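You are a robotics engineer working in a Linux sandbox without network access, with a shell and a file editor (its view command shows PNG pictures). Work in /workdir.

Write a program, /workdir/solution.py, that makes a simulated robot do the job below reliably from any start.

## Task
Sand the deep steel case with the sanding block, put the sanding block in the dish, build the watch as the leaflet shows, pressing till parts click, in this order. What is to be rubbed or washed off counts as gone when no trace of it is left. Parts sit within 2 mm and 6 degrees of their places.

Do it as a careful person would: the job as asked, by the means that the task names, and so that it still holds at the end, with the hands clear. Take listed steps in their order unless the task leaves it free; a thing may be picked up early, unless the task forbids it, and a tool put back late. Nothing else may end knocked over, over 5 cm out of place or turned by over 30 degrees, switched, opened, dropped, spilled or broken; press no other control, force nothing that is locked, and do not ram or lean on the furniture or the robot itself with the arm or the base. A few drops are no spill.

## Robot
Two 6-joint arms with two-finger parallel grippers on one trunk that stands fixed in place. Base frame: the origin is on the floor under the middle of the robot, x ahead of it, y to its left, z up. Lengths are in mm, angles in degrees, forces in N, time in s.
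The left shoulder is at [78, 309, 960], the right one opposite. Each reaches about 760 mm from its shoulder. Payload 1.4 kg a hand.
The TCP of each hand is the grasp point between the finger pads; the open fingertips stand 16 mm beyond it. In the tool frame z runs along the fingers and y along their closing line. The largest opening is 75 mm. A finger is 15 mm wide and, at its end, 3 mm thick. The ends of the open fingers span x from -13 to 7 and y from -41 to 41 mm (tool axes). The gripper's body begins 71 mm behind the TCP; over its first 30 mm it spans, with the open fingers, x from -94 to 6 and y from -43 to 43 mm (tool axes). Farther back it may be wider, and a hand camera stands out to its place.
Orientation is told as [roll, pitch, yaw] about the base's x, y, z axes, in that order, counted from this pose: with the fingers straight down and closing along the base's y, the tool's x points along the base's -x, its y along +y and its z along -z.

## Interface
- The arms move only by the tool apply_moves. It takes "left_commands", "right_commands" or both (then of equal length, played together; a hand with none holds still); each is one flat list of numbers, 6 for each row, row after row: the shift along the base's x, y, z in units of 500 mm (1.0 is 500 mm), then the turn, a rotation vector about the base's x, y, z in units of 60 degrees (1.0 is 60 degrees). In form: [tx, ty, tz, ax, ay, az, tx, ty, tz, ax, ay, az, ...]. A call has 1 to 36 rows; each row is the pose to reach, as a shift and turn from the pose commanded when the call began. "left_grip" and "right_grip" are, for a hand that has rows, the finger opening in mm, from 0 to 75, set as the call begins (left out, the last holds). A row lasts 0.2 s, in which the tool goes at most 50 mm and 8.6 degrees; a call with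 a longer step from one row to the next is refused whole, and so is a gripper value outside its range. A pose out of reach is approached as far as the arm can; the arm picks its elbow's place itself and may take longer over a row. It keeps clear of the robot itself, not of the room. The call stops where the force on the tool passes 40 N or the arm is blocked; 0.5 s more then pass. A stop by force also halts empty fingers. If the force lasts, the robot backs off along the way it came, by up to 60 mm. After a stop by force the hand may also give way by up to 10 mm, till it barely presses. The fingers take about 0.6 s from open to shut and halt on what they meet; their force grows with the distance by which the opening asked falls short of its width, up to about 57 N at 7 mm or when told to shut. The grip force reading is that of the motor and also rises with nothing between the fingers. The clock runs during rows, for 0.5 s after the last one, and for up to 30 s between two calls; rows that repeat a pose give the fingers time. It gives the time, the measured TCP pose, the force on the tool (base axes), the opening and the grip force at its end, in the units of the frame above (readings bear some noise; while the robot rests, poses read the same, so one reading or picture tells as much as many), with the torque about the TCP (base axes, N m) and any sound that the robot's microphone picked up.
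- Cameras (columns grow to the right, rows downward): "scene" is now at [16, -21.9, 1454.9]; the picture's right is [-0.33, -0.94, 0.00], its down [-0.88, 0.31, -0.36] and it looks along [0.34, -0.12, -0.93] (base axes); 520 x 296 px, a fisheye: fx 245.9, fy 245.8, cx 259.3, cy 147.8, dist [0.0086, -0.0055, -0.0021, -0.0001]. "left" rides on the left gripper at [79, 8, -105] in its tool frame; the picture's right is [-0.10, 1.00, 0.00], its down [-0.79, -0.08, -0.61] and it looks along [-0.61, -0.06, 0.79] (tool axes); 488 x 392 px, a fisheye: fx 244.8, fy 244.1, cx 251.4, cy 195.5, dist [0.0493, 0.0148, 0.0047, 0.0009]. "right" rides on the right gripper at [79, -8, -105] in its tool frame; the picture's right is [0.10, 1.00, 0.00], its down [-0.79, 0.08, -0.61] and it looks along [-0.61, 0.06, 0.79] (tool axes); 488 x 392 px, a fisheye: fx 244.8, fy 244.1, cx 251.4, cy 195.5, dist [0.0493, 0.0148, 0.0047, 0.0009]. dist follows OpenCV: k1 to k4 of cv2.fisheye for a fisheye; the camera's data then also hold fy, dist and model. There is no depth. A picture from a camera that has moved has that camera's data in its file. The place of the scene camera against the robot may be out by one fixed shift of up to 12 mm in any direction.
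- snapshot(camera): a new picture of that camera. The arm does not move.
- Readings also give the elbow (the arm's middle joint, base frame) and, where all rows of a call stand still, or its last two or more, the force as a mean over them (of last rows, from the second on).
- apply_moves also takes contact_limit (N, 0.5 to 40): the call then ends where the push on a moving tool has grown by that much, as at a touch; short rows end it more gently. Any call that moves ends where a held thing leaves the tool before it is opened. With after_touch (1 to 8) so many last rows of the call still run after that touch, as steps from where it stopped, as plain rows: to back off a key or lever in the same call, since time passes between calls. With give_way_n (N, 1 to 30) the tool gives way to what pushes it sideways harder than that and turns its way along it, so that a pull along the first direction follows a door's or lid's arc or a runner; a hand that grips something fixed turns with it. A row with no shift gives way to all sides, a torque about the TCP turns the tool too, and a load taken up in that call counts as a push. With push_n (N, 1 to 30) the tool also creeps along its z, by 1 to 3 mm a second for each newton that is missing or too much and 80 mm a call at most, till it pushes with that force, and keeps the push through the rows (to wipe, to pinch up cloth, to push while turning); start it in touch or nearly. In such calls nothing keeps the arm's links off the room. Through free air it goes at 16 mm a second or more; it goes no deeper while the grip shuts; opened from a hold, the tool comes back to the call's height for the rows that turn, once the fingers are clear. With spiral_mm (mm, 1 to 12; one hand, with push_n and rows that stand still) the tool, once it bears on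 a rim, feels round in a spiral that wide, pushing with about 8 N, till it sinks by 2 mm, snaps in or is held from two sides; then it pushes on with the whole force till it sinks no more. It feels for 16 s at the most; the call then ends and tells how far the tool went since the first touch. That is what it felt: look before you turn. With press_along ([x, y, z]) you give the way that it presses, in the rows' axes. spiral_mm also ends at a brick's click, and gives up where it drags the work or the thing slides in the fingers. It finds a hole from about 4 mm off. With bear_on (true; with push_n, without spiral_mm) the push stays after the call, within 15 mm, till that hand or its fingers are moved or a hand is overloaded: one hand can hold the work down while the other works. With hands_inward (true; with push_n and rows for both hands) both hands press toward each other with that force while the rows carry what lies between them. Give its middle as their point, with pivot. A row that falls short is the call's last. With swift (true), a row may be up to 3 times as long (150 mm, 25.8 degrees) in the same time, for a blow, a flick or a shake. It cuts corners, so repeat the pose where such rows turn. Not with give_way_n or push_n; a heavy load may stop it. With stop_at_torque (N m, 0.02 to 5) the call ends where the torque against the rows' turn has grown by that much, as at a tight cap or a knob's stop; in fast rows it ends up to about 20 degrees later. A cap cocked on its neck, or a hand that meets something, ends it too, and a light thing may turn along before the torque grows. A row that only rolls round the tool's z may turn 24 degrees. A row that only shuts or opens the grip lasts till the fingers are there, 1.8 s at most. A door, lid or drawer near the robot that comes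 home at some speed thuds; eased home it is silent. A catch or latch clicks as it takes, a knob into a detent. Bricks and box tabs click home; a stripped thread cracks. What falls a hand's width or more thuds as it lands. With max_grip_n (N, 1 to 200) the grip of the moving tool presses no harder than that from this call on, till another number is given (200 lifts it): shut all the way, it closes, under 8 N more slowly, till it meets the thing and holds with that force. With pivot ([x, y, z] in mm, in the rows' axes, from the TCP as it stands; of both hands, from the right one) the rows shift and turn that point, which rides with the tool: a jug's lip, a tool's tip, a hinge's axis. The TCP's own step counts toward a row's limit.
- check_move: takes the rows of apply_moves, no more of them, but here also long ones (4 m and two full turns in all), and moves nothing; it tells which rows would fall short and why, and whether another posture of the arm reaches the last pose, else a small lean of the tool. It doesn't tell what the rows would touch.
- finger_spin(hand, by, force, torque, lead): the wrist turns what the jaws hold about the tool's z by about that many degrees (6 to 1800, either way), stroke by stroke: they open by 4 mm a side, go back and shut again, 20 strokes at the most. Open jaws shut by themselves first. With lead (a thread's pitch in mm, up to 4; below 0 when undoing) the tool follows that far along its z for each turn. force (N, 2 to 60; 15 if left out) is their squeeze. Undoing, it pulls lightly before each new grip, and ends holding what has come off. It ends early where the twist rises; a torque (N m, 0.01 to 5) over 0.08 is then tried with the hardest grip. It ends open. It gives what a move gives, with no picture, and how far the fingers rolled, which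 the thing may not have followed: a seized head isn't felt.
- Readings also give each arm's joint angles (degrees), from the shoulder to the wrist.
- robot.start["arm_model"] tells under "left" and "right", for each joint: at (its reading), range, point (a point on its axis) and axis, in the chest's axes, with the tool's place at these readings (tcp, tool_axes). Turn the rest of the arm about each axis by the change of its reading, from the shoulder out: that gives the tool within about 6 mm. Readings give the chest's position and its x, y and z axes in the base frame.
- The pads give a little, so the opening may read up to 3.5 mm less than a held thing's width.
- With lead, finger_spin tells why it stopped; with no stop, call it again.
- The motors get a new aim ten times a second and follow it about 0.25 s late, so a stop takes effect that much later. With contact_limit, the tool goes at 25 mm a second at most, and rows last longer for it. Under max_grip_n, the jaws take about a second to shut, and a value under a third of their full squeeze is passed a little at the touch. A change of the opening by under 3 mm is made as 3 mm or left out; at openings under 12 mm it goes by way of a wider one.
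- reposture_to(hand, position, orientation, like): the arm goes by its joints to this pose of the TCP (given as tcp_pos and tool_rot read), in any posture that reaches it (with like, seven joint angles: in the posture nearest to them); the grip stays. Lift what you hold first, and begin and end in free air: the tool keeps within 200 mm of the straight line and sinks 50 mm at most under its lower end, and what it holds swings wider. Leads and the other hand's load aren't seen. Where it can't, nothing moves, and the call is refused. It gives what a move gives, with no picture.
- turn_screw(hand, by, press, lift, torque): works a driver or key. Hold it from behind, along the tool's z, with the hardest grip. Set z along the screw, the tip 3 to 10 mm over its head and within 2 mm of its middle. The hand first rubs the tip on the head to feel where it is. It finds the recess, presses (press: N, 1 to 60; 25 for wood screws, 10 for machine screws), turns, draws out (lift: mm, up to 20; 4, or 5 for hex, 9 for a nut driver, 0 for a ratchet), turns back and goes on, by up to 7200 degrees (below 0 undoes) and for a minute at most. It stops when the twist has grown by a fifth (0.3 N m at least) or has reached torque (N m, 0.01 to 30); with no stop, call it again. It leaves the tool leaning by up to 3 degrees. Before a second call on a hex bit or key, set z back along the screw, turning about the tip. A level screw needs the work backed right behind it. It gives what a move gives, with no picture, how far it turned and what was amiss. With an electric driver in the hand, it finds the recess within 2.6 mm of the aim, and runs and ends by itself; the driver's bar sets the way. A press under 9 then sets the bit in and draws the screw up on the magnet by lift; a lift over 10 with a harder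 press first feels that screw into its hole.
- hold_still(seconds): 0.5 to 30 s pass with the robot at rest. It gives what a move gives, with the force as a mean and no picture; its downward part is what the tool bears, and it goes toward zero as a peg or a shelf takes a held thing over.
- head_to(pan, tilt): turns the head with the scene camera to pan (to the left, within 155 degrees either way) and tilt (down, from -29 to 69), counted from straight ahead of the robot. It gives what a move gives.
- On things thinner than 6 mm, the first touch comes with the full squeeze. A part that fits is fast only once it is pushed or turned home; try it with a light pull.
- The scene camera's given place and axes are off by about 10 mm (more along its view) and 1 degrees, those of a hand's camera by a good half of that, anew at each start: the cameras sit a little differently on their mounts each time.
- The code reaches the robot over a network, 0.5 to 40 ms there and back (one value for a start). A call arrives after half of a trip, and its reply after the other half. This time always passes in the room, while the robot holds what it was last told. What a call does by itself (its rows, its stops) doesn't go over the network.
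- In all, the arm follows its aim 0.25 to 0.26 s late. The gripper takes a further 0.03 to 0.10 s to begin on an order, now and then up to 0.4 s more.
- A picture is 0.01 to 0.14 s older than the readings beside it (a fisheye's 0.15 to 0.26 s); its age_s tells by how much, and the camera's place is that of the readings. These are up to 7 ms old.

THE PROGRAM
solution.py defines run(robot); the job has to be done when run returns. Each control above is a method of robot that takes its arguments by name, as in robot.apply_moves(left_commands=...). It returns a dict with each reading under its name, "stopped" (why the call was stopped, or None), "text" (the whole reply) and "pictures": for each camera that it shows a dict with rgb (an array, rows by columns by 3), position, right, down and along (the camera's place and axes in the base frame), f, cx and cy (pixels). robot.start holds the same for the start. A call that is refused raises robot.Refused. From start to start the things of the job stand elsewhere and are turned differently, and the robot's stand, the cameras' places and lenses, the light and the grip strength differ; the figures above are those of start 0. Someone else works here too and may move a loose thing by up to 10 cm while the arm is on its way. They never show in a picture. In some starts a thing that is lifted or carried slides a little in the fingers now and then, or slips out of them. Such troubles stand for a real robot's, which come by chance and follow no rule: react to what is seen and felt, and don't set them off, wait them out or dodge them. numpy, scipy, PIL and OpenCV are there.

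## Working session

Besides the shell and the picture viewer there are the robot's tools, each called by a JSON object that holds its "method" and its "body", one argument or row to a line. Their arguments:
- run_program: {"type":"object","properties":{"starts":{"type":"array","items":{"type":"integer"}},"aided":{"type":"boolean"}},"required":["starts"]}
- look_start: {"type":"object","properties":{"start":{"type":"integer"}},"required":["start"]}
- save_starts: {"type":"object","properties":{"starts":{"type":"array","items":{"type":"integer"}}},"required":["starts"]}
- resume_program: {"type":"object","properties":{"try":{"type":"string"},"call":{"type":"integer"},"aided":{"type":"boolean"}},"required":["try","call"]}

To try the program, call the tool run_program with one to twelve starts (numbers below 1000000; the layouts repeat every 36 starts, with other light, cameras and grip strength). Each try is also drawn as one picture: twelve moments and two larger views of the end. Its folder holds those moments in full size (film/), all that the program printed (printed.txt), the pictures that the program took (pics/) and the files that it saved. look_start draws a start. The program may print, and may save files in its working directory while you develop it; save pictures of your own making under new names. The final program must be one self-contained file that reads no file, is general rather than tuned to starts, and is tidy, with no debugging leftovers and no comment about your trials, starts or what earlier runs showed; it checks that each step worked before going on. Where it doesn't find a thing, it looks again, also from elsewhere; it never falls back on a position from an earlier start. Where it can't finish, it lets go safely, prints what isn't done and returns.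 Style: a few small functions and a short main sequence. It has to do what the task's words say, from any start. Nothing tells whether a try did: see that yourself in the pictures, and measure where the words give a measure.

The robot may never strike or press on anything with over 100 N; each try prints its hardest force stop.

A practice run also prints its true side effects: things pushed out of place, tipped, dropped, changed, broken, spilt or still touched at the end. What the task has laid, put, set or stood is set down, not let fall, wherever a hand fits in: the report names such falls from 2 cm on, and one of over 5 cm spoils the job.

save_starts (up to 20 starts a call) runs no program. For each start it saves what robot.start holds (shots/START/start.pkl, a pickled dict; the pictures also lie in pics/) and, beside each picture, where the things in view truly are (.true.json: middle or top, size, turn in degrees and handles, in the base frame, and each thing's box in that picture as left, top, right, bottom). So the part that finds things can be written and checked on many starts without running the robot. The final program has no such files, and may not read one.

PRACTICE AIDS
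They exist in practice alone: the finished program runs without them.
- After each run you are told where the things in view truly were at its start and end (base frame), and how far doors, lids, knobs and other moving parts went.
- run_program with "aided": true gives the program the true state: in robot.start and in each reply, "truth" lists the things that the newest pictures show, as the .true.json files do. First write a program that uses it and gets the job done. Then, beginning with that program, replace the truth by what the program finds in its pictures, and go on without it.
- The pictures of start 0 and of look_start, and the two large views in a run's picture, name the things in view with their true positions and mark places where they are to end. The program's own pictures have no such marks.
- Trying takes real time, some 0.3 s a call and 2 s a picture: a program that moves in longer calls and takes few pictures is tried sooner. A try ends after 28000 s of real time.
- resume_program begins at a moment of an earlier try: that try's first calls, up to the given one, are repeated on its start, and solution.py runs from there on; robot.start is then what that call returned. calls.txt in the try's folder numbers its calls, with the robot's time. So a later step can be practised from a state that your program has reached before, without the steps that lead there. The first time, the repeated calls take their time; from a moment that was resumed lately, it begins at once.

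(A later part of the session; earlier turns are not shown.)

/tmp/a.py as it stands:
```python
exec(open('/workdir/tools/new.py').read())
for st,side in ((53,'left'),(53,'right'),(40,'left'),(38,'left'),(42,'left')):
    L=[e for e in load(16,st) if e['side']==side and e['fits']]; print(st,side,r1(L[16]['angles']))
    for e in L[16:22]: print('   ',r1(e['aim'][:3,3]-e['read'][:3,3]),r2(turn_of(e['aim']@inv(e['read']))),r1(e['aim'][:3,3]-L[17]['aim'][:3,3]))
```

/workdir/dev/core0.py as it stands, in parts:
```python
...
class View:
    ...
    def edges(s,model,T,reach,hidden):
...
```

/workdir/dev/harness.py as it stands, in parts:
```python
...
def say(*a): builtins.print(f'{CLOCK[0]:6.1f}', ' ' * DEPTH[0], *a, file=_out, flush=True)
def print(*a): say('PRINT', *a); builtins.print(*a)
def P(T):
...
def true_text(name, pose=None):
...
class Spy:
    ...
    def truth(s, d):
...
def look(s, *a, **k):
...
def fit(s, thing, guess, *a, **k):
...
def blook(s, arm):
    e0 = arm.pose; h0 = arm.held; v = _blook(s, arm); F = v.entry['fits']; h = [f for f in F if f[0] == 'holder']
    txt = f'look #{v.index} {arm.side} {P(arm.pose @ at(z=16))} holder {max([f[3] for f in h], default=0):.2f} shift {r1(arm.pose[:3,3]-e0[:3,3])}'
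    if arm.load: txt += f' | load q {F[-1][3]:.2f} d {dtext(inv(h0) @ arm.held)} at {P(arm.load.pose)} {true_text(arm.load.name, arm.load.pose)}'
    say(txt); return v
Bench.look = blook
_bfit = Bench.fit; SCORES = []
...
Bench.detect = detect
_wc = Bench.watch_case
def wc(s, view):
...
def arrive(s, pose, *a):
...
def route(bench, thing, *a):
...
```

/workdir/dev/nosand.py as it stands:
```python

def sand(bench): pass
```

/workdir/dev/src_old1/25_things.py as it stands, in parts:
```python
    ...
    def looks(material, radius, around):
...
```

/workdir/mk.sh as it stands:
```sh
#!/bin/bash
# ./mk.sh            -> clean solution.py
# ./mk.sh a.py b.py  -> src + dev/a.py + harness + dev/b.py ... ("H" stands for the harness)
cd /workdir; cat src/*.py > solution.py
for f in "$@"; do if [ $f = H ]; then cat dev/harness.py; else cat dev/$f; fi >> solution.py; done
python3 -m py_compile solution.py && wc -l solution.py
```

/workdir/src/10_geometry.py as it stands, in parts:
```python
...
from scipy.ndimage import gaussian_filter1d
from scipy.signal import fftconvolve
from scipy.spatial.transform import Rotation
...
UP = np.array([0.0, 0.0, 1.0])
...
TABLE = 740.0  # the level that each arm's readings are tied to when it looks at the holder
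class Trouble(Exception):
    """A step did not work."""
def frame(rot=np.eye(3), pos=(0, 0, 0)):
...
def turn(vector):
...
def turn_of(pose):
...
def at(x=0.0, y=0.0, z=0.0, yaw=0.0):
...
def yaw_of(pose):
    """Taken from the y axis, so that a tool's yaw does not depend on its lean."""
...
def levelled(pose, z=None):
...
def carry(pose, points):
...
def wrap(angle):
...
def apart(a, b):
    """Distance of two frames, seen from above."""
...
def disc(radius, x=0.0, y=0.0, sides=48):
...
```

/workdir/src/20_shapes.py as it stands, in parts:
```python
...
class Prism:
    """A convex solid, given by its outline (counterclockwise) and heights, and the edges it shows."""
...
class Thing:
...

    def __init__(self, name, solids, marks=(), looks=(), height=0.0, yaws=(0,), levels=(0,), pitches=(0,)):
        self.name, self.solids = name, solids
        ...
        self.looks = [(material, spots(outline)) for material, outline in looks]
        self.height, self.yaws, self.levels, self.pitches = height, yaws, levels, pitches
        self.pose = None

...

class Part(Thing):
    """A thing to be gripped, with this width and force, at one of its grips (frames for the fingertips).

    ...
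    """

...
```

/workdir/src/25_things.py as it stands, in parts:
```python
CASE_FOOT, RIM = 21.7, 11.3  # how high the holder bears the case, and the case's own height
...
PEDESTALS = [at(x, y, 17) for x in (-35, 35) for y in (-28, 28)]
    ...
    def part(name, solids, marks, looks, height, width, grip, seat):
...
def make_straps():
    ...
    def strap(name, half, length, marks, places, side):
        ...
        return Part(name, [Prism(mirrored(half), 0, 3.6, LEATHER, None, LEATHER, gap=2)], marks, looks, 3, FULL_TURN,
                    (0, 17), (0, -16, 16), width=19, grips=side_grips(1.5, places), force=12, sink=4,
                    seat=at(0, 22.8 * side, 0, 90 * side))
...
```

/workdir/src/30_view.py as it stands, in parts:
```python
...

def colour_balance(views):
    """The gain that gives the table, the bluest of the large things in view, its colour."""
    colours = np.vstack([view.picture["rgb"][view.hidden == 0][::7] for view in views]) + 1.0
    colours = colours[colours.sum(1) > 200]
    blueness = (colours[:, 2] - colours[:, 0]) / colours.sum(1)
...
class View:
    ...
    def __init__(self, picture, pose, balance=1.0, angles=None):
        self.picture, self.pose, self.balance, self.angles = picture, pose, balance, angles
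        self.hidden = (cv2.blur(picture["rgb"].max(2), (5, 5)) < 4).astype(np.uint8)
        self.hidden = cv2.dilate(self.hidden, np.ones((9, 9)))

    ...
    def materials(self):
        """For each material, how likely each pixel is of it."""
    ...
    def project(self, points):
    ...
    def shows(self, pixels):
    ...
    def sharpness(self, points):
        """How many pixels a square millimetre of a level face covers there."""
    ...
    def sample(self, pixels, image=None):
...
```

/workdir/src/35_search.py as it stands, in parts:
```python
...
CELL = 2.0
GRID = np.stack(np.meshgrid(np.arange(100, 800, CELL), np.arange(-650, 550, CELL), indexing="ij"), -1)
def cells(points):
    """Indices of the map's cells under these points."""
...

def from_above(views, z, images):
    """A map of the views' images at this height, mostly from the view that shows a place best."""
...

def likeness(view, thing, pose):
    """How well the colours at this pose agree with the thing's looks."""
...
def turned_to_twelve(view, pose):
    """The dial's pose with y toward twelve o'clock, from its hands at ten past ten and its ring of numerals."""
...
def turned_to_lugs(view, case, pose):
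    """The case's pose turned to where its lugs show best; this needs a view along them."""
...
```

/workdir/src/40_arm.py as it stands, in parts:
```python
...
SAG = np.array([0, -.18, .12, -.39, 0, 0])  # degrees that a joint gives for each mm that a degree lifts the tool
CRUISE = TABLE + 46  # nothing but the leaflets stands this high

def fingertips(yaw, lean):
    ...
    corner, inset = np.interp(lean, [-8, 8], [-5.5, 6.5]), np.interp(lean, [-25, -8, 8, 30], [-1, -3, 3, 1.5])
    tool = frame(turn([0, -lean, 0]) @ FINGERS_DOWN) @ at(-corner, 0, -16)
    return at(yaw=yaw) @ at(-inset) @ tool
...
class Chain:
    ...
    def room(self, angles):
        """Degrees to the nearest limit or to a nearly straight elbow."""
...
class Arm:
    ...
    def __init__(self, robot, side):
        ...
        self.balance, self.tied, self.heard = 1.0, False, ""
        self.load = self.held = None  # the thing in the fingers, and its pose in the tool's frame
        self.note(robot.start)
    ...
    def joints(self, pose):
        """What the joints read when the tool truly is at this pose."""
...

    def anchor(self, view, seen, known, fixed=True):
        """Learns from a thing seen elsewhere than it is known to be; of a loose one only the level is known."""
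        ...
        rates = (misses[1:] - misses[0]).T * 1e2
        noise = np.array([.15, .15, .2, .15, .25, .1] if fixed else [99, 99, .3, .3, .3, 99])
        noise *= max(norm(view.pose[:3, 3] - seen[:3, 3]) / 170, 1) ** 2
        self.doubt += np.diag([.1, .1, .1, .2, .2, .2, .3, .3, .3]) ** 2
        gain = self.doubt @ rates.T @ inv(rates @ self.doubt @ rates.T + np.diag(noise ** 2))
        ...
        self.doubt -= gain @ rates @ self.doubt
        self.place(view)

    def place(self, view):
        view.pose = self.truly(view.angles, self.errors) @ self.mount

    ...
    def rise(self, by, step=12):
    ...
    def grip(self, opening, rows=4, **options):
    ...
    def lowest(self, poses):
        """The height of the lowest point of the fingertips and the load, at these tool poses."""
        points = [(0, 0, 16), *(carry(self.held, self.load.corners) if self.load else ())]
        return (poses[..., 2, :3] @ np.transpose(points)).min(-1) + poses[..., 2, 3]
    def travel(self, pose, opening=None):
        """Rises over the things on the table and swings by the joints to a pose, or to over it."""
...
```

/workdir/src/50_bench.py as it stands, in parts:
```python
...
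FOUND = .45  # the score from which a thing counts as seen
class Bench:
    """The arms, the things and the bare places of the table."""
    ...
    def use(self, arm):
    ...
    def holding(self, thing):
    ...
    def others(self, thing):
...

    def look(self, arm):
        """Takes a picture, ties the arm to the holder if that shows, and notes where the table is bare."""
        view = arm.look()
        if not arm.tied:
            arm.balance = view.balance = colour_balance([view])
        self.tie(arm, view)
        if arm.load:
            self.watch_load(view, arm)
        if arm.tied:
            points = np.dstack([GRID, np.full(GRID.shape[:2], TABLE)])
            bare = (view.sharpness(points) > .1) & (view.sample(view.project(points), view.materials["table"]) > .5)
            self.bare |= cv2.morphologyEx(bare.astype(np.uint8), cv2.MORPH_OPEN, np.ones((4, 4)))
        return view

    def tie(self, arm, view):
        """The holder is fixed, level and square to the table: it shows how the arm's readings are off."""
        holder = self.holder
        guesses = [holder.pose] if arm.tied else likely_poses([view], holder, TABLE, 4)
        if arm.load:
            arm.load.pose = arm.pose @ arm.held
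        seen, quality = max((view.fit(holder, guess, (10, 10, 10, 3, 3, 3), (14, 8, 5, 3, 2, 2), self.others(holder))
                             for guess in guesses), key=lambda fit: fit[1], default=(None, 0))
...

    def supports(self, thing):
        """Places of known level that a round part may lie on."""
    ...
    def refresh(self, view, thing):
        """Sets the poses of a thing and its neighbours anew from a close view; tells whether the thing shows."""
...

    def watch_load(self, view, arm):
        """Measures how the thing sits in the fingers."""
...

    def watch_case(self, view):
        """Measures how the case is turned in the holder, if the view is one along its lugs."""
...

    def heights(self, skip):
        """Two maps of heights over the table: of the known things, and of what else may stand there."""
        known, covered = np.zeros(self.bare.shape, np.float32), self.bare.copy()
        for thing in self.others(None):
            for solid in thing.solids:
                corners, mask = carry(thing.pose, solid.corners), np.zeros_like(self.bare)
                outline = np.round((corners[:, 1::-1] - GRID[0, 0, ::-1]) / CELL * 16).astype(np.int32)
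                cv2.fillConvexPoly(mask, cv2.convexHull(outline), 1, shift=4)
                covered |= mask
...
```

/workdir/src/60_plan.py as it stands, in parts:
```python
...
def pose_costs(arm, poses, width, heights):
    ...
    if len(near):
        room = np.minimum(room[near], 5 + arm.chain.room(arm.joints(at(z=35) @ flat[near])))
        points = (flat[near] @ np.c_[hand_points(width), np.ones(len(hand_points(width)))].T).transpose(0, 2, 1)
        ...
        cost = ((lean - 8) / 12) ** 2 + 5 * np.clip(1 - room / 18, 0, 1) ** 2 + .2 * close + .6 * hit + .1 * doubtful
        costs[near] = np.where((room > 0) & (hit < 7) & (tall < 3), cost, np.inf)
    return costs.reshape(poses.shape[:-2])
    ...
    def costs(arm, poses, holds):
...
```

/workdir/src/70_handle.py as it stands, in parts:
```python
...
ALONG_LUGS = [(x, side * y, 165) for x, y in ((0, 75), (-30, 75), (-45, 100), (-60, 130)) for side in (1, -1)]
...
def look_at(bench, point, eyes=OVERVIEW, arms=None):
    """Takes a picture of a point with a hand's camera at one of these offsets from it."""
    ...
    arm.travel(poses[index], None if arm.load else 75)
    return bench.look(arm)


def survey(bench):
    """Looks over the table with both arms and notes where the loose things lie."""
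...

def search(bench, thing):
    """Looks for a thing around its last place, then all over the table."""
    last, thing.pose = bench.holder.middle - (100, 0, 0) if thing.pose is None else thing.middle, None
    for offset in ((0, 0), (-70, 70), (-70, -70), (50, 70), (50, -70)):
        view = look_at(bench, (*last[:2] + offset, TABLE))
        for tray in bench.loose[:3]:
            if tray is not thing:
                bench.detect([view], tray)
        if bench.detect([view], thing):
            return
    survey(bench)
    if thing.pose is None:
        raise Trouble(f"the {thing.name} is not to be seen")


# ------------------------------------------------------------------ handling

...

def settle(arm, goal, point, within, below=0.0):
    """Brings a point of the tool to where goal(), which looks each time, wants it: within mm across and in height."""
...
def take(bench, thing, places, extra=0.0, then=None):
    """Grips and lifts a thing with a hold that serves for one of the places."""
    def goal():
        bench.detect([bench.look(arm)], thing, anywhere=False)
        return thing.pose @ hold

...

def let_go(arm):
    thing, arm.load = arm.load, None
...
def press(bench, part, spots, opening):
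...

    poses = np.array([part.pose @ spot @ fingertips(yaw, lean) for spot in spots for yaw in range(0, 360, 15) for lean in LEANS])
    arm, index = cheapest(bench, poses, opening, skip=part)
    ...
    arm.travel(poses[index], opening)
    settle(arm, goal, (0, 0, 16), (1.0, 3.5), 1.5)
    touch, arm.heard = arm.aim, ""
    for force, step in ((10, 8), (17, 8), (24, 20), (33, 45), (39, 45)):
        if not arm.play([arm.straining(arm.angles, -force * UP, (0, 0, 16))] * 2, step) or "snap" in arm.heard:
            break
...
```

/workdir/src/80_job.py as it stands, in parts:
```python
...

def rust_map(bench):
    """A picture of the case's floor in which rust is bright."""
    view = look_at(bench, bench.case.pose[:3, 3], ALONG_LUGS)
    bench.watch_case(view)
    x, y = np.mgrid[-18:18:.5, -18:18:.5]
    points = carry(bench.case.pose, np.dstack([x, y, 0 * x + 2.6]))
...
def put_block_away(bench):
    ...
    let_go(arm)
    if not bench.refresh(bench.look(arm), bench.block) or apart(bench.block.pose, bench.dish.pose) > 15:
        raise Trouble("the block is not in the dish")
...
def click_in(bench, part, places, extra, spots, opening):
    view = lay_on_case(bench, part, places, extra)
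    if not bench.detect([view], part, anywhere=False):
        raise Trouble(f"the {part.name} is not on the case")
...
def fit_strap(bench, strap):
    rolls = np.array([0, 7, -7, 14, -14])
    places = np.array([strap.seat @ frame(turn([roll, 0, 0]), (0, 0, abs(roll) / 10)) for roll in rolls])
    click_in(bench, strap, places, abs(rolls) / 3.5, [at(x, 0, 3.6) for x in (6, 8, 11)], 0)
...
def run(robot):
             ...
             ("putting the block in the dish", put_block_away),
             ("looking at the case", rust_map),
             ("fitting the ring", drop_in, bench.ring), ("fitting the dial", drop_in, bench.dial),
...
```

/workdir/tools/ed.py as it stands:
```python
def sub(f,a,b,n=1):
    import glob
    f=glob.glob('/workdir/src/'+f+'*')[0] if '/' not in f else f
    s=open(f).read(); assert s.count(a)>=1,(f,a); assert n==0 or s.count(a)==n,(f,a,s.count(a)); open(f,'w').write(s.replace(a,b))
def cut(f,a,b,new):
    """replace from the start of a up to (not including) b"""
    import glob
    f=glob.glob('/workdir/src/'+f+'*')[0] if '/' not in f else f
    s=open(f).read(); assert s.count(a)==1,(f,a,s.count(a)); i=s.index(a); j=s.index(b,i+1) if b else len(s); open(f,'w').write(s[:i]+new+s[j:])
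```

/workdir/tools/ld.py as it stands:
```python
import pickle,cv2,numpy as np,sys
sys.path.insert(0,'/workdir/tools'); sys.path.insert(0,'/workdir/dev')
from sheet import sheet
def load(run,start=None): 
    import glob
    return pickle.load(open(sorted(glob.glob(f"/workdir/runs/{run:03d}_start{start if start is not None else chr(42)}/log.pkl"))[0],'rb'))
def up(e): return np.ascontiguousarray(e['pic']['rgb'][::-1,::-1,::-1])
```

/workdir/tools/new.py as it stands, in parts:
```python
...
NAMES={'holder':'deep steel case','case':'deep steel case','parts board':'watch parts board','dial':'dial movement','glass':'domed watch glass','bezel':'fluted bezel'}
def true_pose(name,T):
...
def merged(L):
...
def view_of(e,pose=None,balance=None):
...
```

```bash
cd /workdir; python3 - <<'E'
exec(open('tools/ed.py').read())
sub('10','from scipy.signal','from scipy.optimize import linprog\nfrom scipy.signal')
cut('35','def from_above','def likeness','''def level(z):
    return np.dstack([GRID, np.full(GRID.shape[:2], z)])


def by_colours(view, thing, pixels, clear):
    """Rows of x, y, yaw and how well the colours there agree with the thing's looks; pixels are those of the map."""
    maps = {material: np.where(clear, view.sample(pixels, view.materials[material]), .3) for material, _ in thing.looks}
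    material, points = thing.looks[0]
    starts = GRID[maps[material] > .5]
    starts, found = starts[::len(starts) // 2500 + 1], []
    for yaw in thing.yaws:
        spin = turn([0, 0, yaw])[:2, :2].T
        origins = starts - points[0] @ spin
        shares = [maps[material][cells(origins[:, None] + spots @ spin)].mean(1) for material, spots in thing.looks]
        found.append(np.c_[origins, np.full(len(origins), yaw), np.prod(shares[:-1], 0) * (1 - shares[-1]) ** 2])
    return np.vstack(found)


def by_roundness(view, thing, pixels, clear):
    """The same for a round part that shines or is clear: how well the edges there follow its outline."""
    picture = cv2.GaussianBlur(view.sample(pixels), (0, 0), .6)
    slope = np.gradient(picture, axis=0) + 1j * np.gradient(picture, axis=1)
    offsets = CELL * (np.arange(-14, 15)[:, None] + 1j * np.arange(-14, 15))
    band = np.exp(-(abs(offsets) - thing.width / 2) ** 2 / 4)
    scores = fftconvolve(clear * (slope ** 2).sum(2) / ((abs(slope) ** 2).sum(2) + 8),
                         band / band.sum() * np.exp(-2j * np.angle(offsets)), "same").real
    return np.dstack([GRID, 0 * scores, scores])[scores > .25]


def likely_poses(view, thing, z):
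    """A few poses at this height where the view looks most like the thing."""
    points, best = level(z + thing.height), []
    found = (by_colours if thing.looks else by_roundness)(view, thing, view.project(points), view.sharpness(points) > .15)
    while len(best) < 5 and found[:, 3].max(initial=0) > .12:
        x, y, yaw, _ = found[found[:, 3].argmax()]
        best.append(at(x, y, z, yaw))
        found = found[(norm(found[:, :2] - [x, y], axis=1) > 12) | (abs(wrap(found[:, 2] - yaw)) > 40)]
    return best


def height_map(things):
    """How high these things stand over the table."""
    heights = np.zeros(GRID.shape[:2], np.float32)
    solids = [carry(thing.pose, solid.corners) for thing in things for solid in thing.solids]
    for corners in sorted(solids, key=lambda corners: corners[:, 2].mean()):
        outline = np.round((corners[:, 1::-1] - GRID[0, 0, ::-1]) / CELL * 16).astype(np.int32)
        cv2.fillConvexPoly(heights, cv2.convexHull(outline), max(corners[1::2, 2].mean() - TABLE, 1), shift=4)
    return heights


def resting(thing, pose, heights):
    """The pose in which the thing rests on these heights, under or over its given one."""
    middle = thing.edges[:, :2].mean(0)
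    sole = np.vstack([(thing.edges[:, :2] - middle) * share for share in (.5, .95)])
    centre = levelled(pose @ at(*middle), TABLE)
    under = heights[cells(carry(centre, np.c_[sole, 0 * sole[:, 0]]))]
    rise_x, rise_y, z = linprog([0, 0, 1], -np.c_[sole, np.ones(len(sole))], -under, bounds=[(-.6, .6)] * 2 + [(0, 99)]).x
    return centre @ frame(turn(np.degrees(np.arctan([rise_y, -rise_x, 0]))), z * UP) @ at(*-middle)


''')
sub('20','levels=(0,), pitches=(0,)):','levels=(0,)):')
sub('20','self.height, self.yaws, self.levels, self.pitches = height, yaws, levels, pitches','self.height, self.yaws, self.levels = height, yaws, levels')
sub('25','(0, 17), (0, -16, 16), width=19','(0, 17), width=19')
sub('25','sink=4','sink=6')
sub('30','self.picture, self.pose, self.balance, self.angles = picture, pose, balance, angles\n','self.picture, self.pose, self.balance, self.angles = picture, pose, balance, angles\n        self.things = []  # those that were seen in it\n')
sub('40','at(-corner, 0, -16)','at(-corner, 0, -17)')
cut('40','    def anchor','        trials','''    def anchor(self, view, seen, known):
        """Learns from a fixed thing that is seen elsewhere than it is known to be."""
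''')
cut('40','        noise = np.array','        self.doubt +=','''        noise = np.array([.15, .15, .2, .15, .25, .1]) * max(norm(view.pose[:3, 3] - seen[:3, 3]) / 170, 1) ** 2
''')
cut('40','        self.place(view)','        view.pose = self.truly','')
sub('40','''        self.load = self.held = None''','''        self.shunned = []  # tool poses at which something went wrong
        self.load = self.held = None''')
cut('50','    def look(self, arm):','    def tie','''    def look(self, arm):
        """Takes a picture and sets by it the arm's errors, its load, the things nearby and the bare places."""
        view = arm.look()
        if not arm.tied:
            arm.balance = view.balance = colour_balance(view)
        if arm.load:
            arm.load.pose = arm.pose @ arm.held
        self.tie(arm, view)
        if arm.load:
            self.watch_load(view, arm)
        for thing in self.loose:
            if thing.pose is not None and thing is not arm.load and norm(thing.middle - arm.pose[:3, 3]) < 150:
                self.detect([view], thing, anywhere=False)
        if arm.tied:
            points = level(TABLE)
            bare = (view.sharpness(points) > .1) & (view.sample(view.project(points), view.materials["table"]) > .5)
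            self.bare |= cv2.morphologyEx(bare.astype(np.uint8), cv2.MORPH_OPEN, np.ones((4, 4)))
        return view

''')
cut('30','def colour_balance','    colours = colours[','''def colour_balance(view):
    """The gain that gives the table, the bluest of the large things in view, its colour."""
    colours = view.picture["rgb"][view.hidden == 0] + 1.0
''')
sub('50','likely_poses([view], holder, TABLE, 4)','likely_poses(view, holder, TABLE)')
sub('50','''        if arm.load:
            arm.load.pose = arm.pose @ arm.held
        seen, quality''','''        seen, quality''')
cut('50','    def supports','    def watch_load','''    def fit(self, view, thing, guess, ground):
        """A loose thing's score and pose in this view, near a guess; ground is the map of what it may lie on."""
        spread, seat = (6, 6, 6, 1.5, 1.5, 5), getattr(thing, "seat", None)
        if seat is not None and apart(self.case.pose @ seat, guess) < 6:
            guess, spread = levelled(guess, (self.case.pose @ seat)[2, 3]), (3, 3, .3, .5, .5, 3)
        elif thing not in self.trays:
            rest = resting(thing, guess, ground)
            if abs(carry(rest, thing.centre)[2] - carry(guess, thing.centre)[2]) > 11:
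                return 0.0, guess
            guess, spread = rest, (6, 6, 1.5, 1, 1, 5)
        pose, quality = view.fit(thing, guess, spread, (8, 5, 3, 2, 2), self.others(thing))
        if thing is self.dial:
            pose = turned_to_twelve(view, pose)
        kind = next((kind for kind in (self.trays, self.straps, self.round_parts) if thing in kind), ())
        if any(other in kind and other in self.loose and norm(other.middle - carry(pose, thing.centre)) < 22
               for other in self.others(thing)):
            return 0.0, pose
        return quality * (.5 + likeness(view, thing, pose) / 2 if thing.looks else np.sqrt(quality)), pose

    def detect(self, views, thing, anywhere=True):
        """Looks for a thing in these views, at its last place or anywhere around; tells whether it shows."""
        above = self.loose[self.loose.index(thing):] + [arm.load for arm in self.arms]
        ground = height_map([other for other in self.others(thing) if other not in above])
        best = FOUND, None, None
        for view in views:
            guesses = [] if thing.pose is None else [thing.pose]
            for z in thing.levels * anywhere:
                guesses += [pose for pose in likely_poses(view, thing, TABLE + z)
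                            if thing.pose is None or apart(pose, thing.pose) < 230]
            best = max([best, *((*self.fit(view, thing, guess, ground), view) for guess in guesses)], key=lambda fit: fit[0])
        _, pose, view = best
        if view:
            thing.pose = pose
            view.things.append(thing)
        return bool(view)

''')
cut('50','    def watch_case','    def heights','')
cut('50','    def heights',None,'''    def heights(self, skip):
        """Two maps of heights over the table: of the known things, and of what else may stand there."""
        hidden = (self.bare == 0) & (height_map(self.others(None)) == 0)
        depth = CELL * cv2.distanceTransform(hidden.astype(np.uint8), cv2.DIST_L2, 5).clip(0, 200)
        behind = np.inf if self.holder.pose is None else self.holder.pose[0, 3] + 60
        unknown = np.clip(2.3 * (depth - 3), 0, np.where(GRID[..., 0] > behind, 270, 26))
        return height_map(self.others(skip)), unknown
''')
cut('20','        self.pose = None','class Part','''        self.centre = (self.corners.min(0, initial=99) + self.corners.max(0, initial=-99)) / 2
        self.pose = None

    @property
    def middle(self):
        return carry(self.pose, self.centre)


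''')
sub('60','''room = np.minimum(room[near], 5 + arm.chain.room(arm.joints(at(z=35) @ flat[near])))''','''room = np.minimum(room[near], 5 + arm.chain.room(arm.joints(at(z=CRUISE - TABLE) @ flat[near])))''')
sub('60','''        costs[near] = np.where''','''        for pose in arm.shunned:
            cost += 5 * ((norm((flat[near] - pose)[:, :3, 3], axis=1) < 9) & (norm(turn_of(flat[near] @ inv(pose)), axis=1) < 10))
        costs[near] = np.where''')
cut('70','def search','# ------------------------------------------------------------------ handling','''def search(bench, thing):
    """Looks for a thing around its last place, then all over the table."""
    last = bench.holder.middle - (100, 0, 0) if thing.pose is None else thing.middle
    for offset in ((0, 0), (-70, 70), (-70, -70), (50, 70), (50, -70)):
        view = look_at(bench, (*last[:2] + offset, TABLE))
        for tray in bench.trays:
            bench.detect([view], tray)
        if bench.detect([view], thing):
            return
    thing.pose = None
    survey(bench)
    if thing.pose is None:
        raise Trouble(f"the {thing.name} is not to be seen")


''')
cut('70','def settle','def let_go','''def settle(bench, arm, goal, point, within, below=0.0):
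    """Brings a point of the tool to the pose that goal() wants after a look: within mm across and in height."""
    def miss():
        return carry(arm.pose, point) - carry(goal(), point)

    def near():
        return (np.array([norm(miss()[:2]), abs(miss()[2])]) < np.multiply(within, 1 + attempt / 8)).all()

    bias = np.zeros(2)
    for attempt in range(14):
        arm.arrive(at(*-bias, -below) @ goal())
        bias = np.clip(bias + .4 * miss()[:2], -2, 2)
        if near() or attempt % 3 == 2:
            bench.look(arm)
            if near():
                return
    arm.shunned.append(goal())
    raise Trouble("the hand does not get to its place")


def hover(bench, thing, places, extra, then):
    """Brings the best hand over the thing and makes sure of where it lies; gives the arm and its hold."""
    watcher = None
    for _ in range(6):
        arm, hold, _ = route(bench, thing, places, extra, then)
        gap = inv(arm.pose) @ thing.pose @ hold
        if arm is watcher and norm(turn_of(gap)) < 12 and apart(arm.pose, thing.pose @ hold) < 20:
            return arm, hold
        bench.use(arm)
        arm.travel(thing.pose @ hold, thing.width + 10)
        watcher = arm if bench.detect([bench.look(arm)], thing) else search(bench, thing)
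    raise Trouble(f"the {thing.name} does not stay where it was seen")


def take(bench, thing, places, extra=0.0, then=None):
    """Grips and lifts a thing with a hold that serves for one of the places."""
    if thing.pose is None:
        search(bench, thing)
    arm, hold = hover(bench, thing, places, extra, then)
    settle(bench, arm, lambda: thing.pose @ hold, TIP, (1.6, .9 + thing.sink / 3))
    if thing.sink:
        arm.rise(-thing.sink, 3)
    arm.grip(0, 8, max_grip_n=thing.force)
    if abs(arm.width - thing.width) > 3.5:
        arm.shunned.append(arm.pose)
        arm.grip(thing.width + 10)
        raise Trouble(f"the fingers missed the {thing.name}")
    arm.load, arm.held = thing, inv(arm.pose) @ thing.pose
    arm.rise(20, 6)
    bench.look(arm)


def land(bench, arm, base, place, within):
    """Lowers the load to a place on the base thing, till it touches."""
    def goal():
        return base.pose @ place @ inv(arm.held)

    arm.travel(goal())
    if base not in bench.look(arm).things and base in bench.loose:
        search(bench, base)
        raise Trouble(f"the {base.name} had moved")
    settle(bench, arm, goal, arm.held[:3, 3], (within, 3.5), 1.5 if base is bench.case else 4)


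''')
cut('70','    def goal():\n        bench.look(arm)\n        return poses[index]','    poses = np.array([part.pose','')
sub('70','''    settle(arm, goal, (0, 0, 16), (1.0, 3.5), 1.5)''','''    bench.look(arm)
    settle(bench, arm, lambda: poses[index], TIP, (1.2, 3.5), 1.5)''')
sub('70','-force * UP, (0, 0, 16))','-force * UP, TIP)')
sub('40','CRUISE = TABLE','TIP = (0, 0, 17)  # between the fingertips\nCRUISE = TABLE')
sub('40','points = [(0, 0, 16), ','points = [TIP, ')
sub('80','''    view = look_at(bench, bench.case.pose[:3, 3], ALONG_LUGS)
    bench.watch_case(view)
''','''    view = watch_case(bench)
''')
sub('80','def rust_map(bench):','''def watch_case(bench):
    """Measures how the case is turned in the holder; gives the view."""
    view = look_at(bench, bench.case.pose[:3, 3], ALONG_LUGS)
    bench.case.pose = turned_to_lugs(view, bench.case, bench.holder.pose @ at(z=CASE_FOOT))
    return view


def rust_map(bench):''')
sub('80','not bench.refresh(bench.look(arm), bench.block)','not bench.detect([bench.look(arm)], bench.block)')
sub('80','if not bench.detect([view], part, anywhere=False):','if part not in view.things:')
sub('80','("looking at the case", rust_map)','("looking at the case", watch_case)')
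sub('80','''    rolls = np.array([0, 7, -7, 14, -14])
''','''    if not bench.holding(strap):
        watch_case(bench)
    rolls = np.array([0, 7, -7, 14, -14])
''')
f='/workdir/dev/harness.py'
cut(f,'_wc = Bench.watch_case','_arrive','''_wc = watch_case
def watch_case(b):
    v = _wc(b); say('  case', P(b.case.pose), true_text('case', b.case.pose)); return v
''')
sub(f,'''    txt = f'look #{v.index}''','''    if arm.load: F = [f for f in F if f[0] == arm.load.name]
    txt = f'look #{v.index}''')
sub(f,'''    if S:
''','''    if S and not anywhere and not any(n in [f.name for f in traceback.extract_stack()] for n in ('take', 'land', 'lay_on_case')) : pass
    elif S and not anywhere and norm(thing.middle - BENCH[0].active.pose[:3, 3]) > 60: pass
    elif S:
''')
E
grep -n "PEDESTALS\|pitches\|refresh\|best_view" src/*; ./mk.sh nosand.py H
```

```text
src/25_things.py:5:PEDESTALS = [at(x, y, 17) for x in (-35, 35) for y in (-28, 28)]
src/25_things.py:39:                                  *(Prism(disc(14, *place[:2, 3], 16), 7.6, 17) for place in PEDESTALS)],
1428 solution.py
```

```bash
cd /workdir; cat >> tools/new.py <<'E'

def fake_bench(holder):
    A=Arm; globals()['Arm']=lambda r,s:type('A',(),{'load':None,'side':s})()
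    b=Bench(None); globals()['Arm']=A
    b.holder.pose=holder; b.case.pose=holder@at(z=CASE_FOOT); return b
MID = {'glass': 2.6, 'movement ring': 2.25, 'dial': 3.6, 'bezel': 3.5, 'sanding block': 11, 'dish': 7.2, 'parts board': 9.5, 'strap rest': 8.5}
def true_holder(L):
    c=next(e['truth']['deep steel case'] for e in L if 'deep steel case' in e['truth'])['centre']
    return np.array([round((c[0]-22)/50)*50+19.8, round(c[1]/50)*50, 740])
def err(name,pose,truth,H,H0):
    t=truth.get(NAMES.get(name,name))
    if t is None or 'centre' not in t or pose is None: return None
    mid=carry(pose,{'tail strap':(56.7,0,1.8),'buckle strap':(42.7,0,2),'case':(2.2,0,5.9)}.get(name,(0,0,MID.get(name,0))))
    dy=wrap(yaw_of(pose)-t.get('yaw',0)-{'dial':90,'case':90,'buckle strap':180}.get(name,0))
    if name not in ('dial','tail strap','buckle strap'): dy=(dy+90)%180-90
    if name in ('glass','bezel','movement ring'): dy=0
    return np.r_[mid-H[:3,3]-(t['centre']-H0),dy]
E
cat > dev/o1.py <<'E'
exec(open('/workdir/tools/new.py').read())
import time
def one(a):
    L=load(*a); L=[e for e in L if e['tag'].startswith('survey')]; H=L[-1]['things']['holder']; H0=true_holder(L); T=merged(L)
    b=fake_bench(H); V=[view_of(e) for e in L]; t=time.process_time(); out=[]
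    for th in b.loose:
        S=[]; f=b.fit; b.fit=lambda *a:(S.append(f(*a)),S[-1])[1]; b.detect(V,th); del b.fit
        E=err(th.name,th.pose,T,H,H0); S.sort(key=lambda s:-s[0])
        nxt=[s[0] for s in S if apart(s[1],S[0][1])>20][:1]
        bad=E is None or norm(E[:2])>8 or abs(E[2])>5 or abs(E[3])>8
        out.append(f"{th.name[:6]} {S[0][0] if S else 0:.2f}/{nxt[0] if nxt else 0:.2f}"+(f" !{None if E is None else np.round(E).astype(int)}" if bad else ''))
    return f'{a[1]} {time.process_time()-t:.0f}s '+' '.join(out)
if __name__=='__main__':
    from multiprocessing import Pool
    jobs=[(int(r),int(d.split('start')[1])) for r in sys.argv[1:] for d in sorted(glob.glob(f'/workdir/runs/{int(r):03d}_start*'))]
    for s in Pool(2).imap(one,jobs): print(s)
E
OMP_NUM_THREADS=1 python3 dev/o1.py 19
```

```text
12 28s parts  0.93/0.68 strap  0.96/0.91 ![110 305   1  70] dish 0.95/0.40 sandin 0.86/0.00 tail s 0.74/0.72 ![  1 -19 -17   0] buckle 0.53/0.52 ![ 59 -13 -12 152] dial 0.99/0.37 moveme 1.00/0.35 bezel 0.83/0.34 glass 0.73/0.52 ![  43 -101    7    0]
24 30s parts  0.90/0.75 strap  0.87/0.87 ![ 36 288   4  62] dish 0.97/0.38 ![-9 -3 -1 -3] sandin 0.97/0.00 tail s 0.82/0.68 ![ -1  13 -17   0] buckle 0.80/0.59 dial 1.00/0.24 moveme 1.00/0.35 bezel 0.82/0.33 glass 0.29/0.29 !None
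9 28s parts  0.96/0.81 strap  0.93/0.90 ![ -9  17   2 -89] dish 0.96/0.48 sandin 0.92/0.00 tail s 0.91/0.78 buckle 0.69/0.67 ![-62 149  23 -27] dial 0.96/0.23 moveme 1.00/0.29 bezel 0.90/0.30 glass 0.31/0.25 !None
```

```bash
cd /workdir; python3 - <<'E'
exec(open('tools/ed.py').read())
cut('50','    def fit(self, view, thing, guess, ground)','    def detect','''    def fit(self, view, thing, guess, ground):
        """A loose thing's score and pose in this view, near a guess; ground is the map of what it may lie on."""
        spread, seat = (6, 6, 1.5, 1, 1, 5), getattr(thing, "seat", None)
        if seat is not None and apart(self.case.pose @ seat, guess) < 6:
            guess, spread = levelled(guess, (self.case.pose @ seat)[2, 3]), (3, 3, .3, .5, .5, 3)
        elif thing in self.trays:
            spread = (6, 6, 4, 1.5, 1.5, 5)
            if np.mean(ground[cells(carry(guess, thing.edges[:, :3]))] > 0) > .3:
                return 0.0, guess
        else:
            height, guess = carry(guess, thing.centre)[2], resting(thing, guess, ground)
            if abs(carry(guess, thing.centre)[2] - height) > 11:
                return 0.0, guess
        pose, quality = view.fit(thing, guess, spread, (8, 5, 3, 2, 2), self.others(thing))
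        if any(type(other) is Part and other in self.loose and norm(other.middle - carry(pose, thing.centre)) < 12
               for other in self.others(thing) if thing not in self.trays):
            return 0.0, pose
        shown = np.minimum(view.sharpness(carry(pose, thing.edges[:, :3])) / .8, 1).mean()
        score = quality * shown ** .3 * (.5 + likeness(view, thing, pose) / 2 if thing.looks else np.sqrt(quality))
        return score, turned_to_twelve(view, pose) if thing is self.dial else pose

''')
E
OMP_NUM_THREADS=1 python3 dev/o1.py 19
```

```text
12 28s parts  0.82/0.50 strap  0.67/0.52 ![  0 -14   4   0] dish 0.69/0.27 sandin 0.84/0.00 tail s 0.73/0.59 buckle 0.52/0.46 ![ 49   6   7 -48] dial 0.99/0.25 moveme 1.00/0.27 bezel 0.85/0.24 glass 0.52/0.33
24 30s parts  0.88/0.53 strap  0.77/0.47 dish 0.83/0.31 sandin 0.97/0.00 tail s 0.63/0.56 buckle 0.67/0.54 dial 0.94/0.31 moveme 1.00/0.25 bezel 0.87/0.32 glass 0.27/0.22 !None
9 28s parts  0.88/0.60 strap  0.73/0.54 dish 0.78/0.30 sandin 0.92/0.00 tail s 0.78/0.60 buckle 0.67/0.50 dial 0.80/0.27 moveme 0.99/0.28 bezel 0.90/0.22 glass 0.26/0.25 !None
```

```bash
cd /workdir; cat > /tmp/g3.py <<'E'
exec(open('/workdir/tools/new.py').read())
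g=THINGS['glass']
def scores(view,mode):
    points=level(760); pixels=view.project(points); clear=view.sharpness(points)>.15
    pic=view.sample(pixels)
    if mode==0: picture=cv2.GaussianBlur(pic,(0,0),.6); eps=8
    if mode==1: picture=cv2.GaussianBlur(pic,(0,0),.6); eps=1
    if mode==2: picture=cv2.GaussianBlur(pic-pic.mean(2,keepdims=True),(0,0),.6); eps=1
    if mode==3: picture=cv2.GaussianBlur(pic-.8*pic.mean(2,keepdims=True),(0,0),.6); eps=2
    slope = np.gradient(picture, axis=0) + 1j * np.gradient(picture, axis=1)
    offsets = CELL * (np.arange(-14, 15)[:, None] + 1j * np.arange(-14, 15))
    band = np.exp(-(abs(offsets) - 20.3) ** 2 / 4)
    return fftconvolve(clear * (slope ** 2).sum(2) / ((abs(slope) ** 2).sum(2) + eps), band / band.sum() * np.exp(-2j * np.angle(offsets)), "same").real
from scipy.ndimage import maximum_filter
for st in (12,24,9):
    L=load(19,st); H=L[7]['things']['holder']; off=H[:3,3]-true_holder(L); T=merged(L[:8])
    for i in (1,2):
        v=view_of(L[i]); p=(at(*off)@true_pose('glass',T))[:2,3]; o=[]
        for m in range(4):
            S=scores(v,m); near=norm(GRID-p,axis=2)<6; s=S[near].max(); pk=(S==maximum_filter(S,11))&(S>s)
            o.append(f'{s:.2f} rank {pk.sum()}')
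        print(st,i,o)
E
python3 /tmp/g3.py
```

```text
12 1 ['0.48 rank 4', '0.53 rank 4', '0.90 rank 2', '0.83 rank 2']
12 2 ['0.48 rank 6', '0.52 rank 5', '0.89 rank 0', '0.82 rank 1']
24 1 ['0.00 rank 970', '0.00 rank 673', '0.00 rank 466', '0.00 rank 931']
24 2 ['0.52 rank 5', '0.60 rank 4', '0.92 rank 1', '0.85 rank 3']
9 1 ['0.00 rank 1047', '0.00 rank 359', '0.00 rank 1027', '0.00 rank 751']
9 2 ['0.43 rank 6', '0.47 rank 5', '0.93 rank 0', '0.85 rank 2']
```

```bash
cd /workdir; python3 - <<'E'
exec(open('tools/ed.py').read())
sub('35','''    picture = cv2.GaussianBlur(view.sample(pixels), (0, 0), .6)
''','''    picture = cv2.GaussianBlur(view.sample(pixels), (0, 0), .6)
    picture -= .85 * picture.mean(2, keepdims=True)
''')
sub('35','.sum(2) + 8)','.sum(2) + 1.5)')
sub('35','[scores > .25]','[scores > .3]')
sub('35','len(best) < 5','len(best) < 6')
sub('25','''PEDESTALS = [at(x, y, 17) for x in (-35, 35) for y in (-28, 28)]
''','')
sub('25','*(Prism(disc(14, *place[:2, 3], 16), 7.6, 17) for place in PEDESTALS)]','*(Prism(disc(14, x, y, 16), 7.6, 17) for x in (-35, 35) for y in (-28, 28))]')
E
OMP_NUM_THREADS=1 python3 dev/o1.py 19;  ./mk.sh nosand.py H
```

```text
12 25s parts  0.82/0.50 strap  0.67/0.52 ![  0 -14   4   0] dish 0.69/0.27 sandin 0.84/0.00 tail s 0.73/0.59 buckle 0.52/0.46 ![ 49   6   7 -48] dial 0.99/0.25 moveme 1.00/0.27 bezel 0.85/0.29 glass 0.53/0.34
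24 28s parts  0.88/0.53 strap  0.77/0.47 dish 0.83/0.31 sandin 0.97/0.39 tail s 0.63/0.56 buckle 0.67/0.54 dial 0.94/0.31 moveme 1.00/0.25 bezel 0.87/0.26 glass 1.00/0.31
9 27s parts  0.88/0.60 strap  0.73/0.54 dish 0.78/0.30 sandin 0.92/0.00 tail s 0.78/0.60 buckle 0.67/0.50 dial 0.80/0.27 moveme 0.99/0.28 bezel 0.90/0.29 glass 0.94/0.25
1430 solution.py
```

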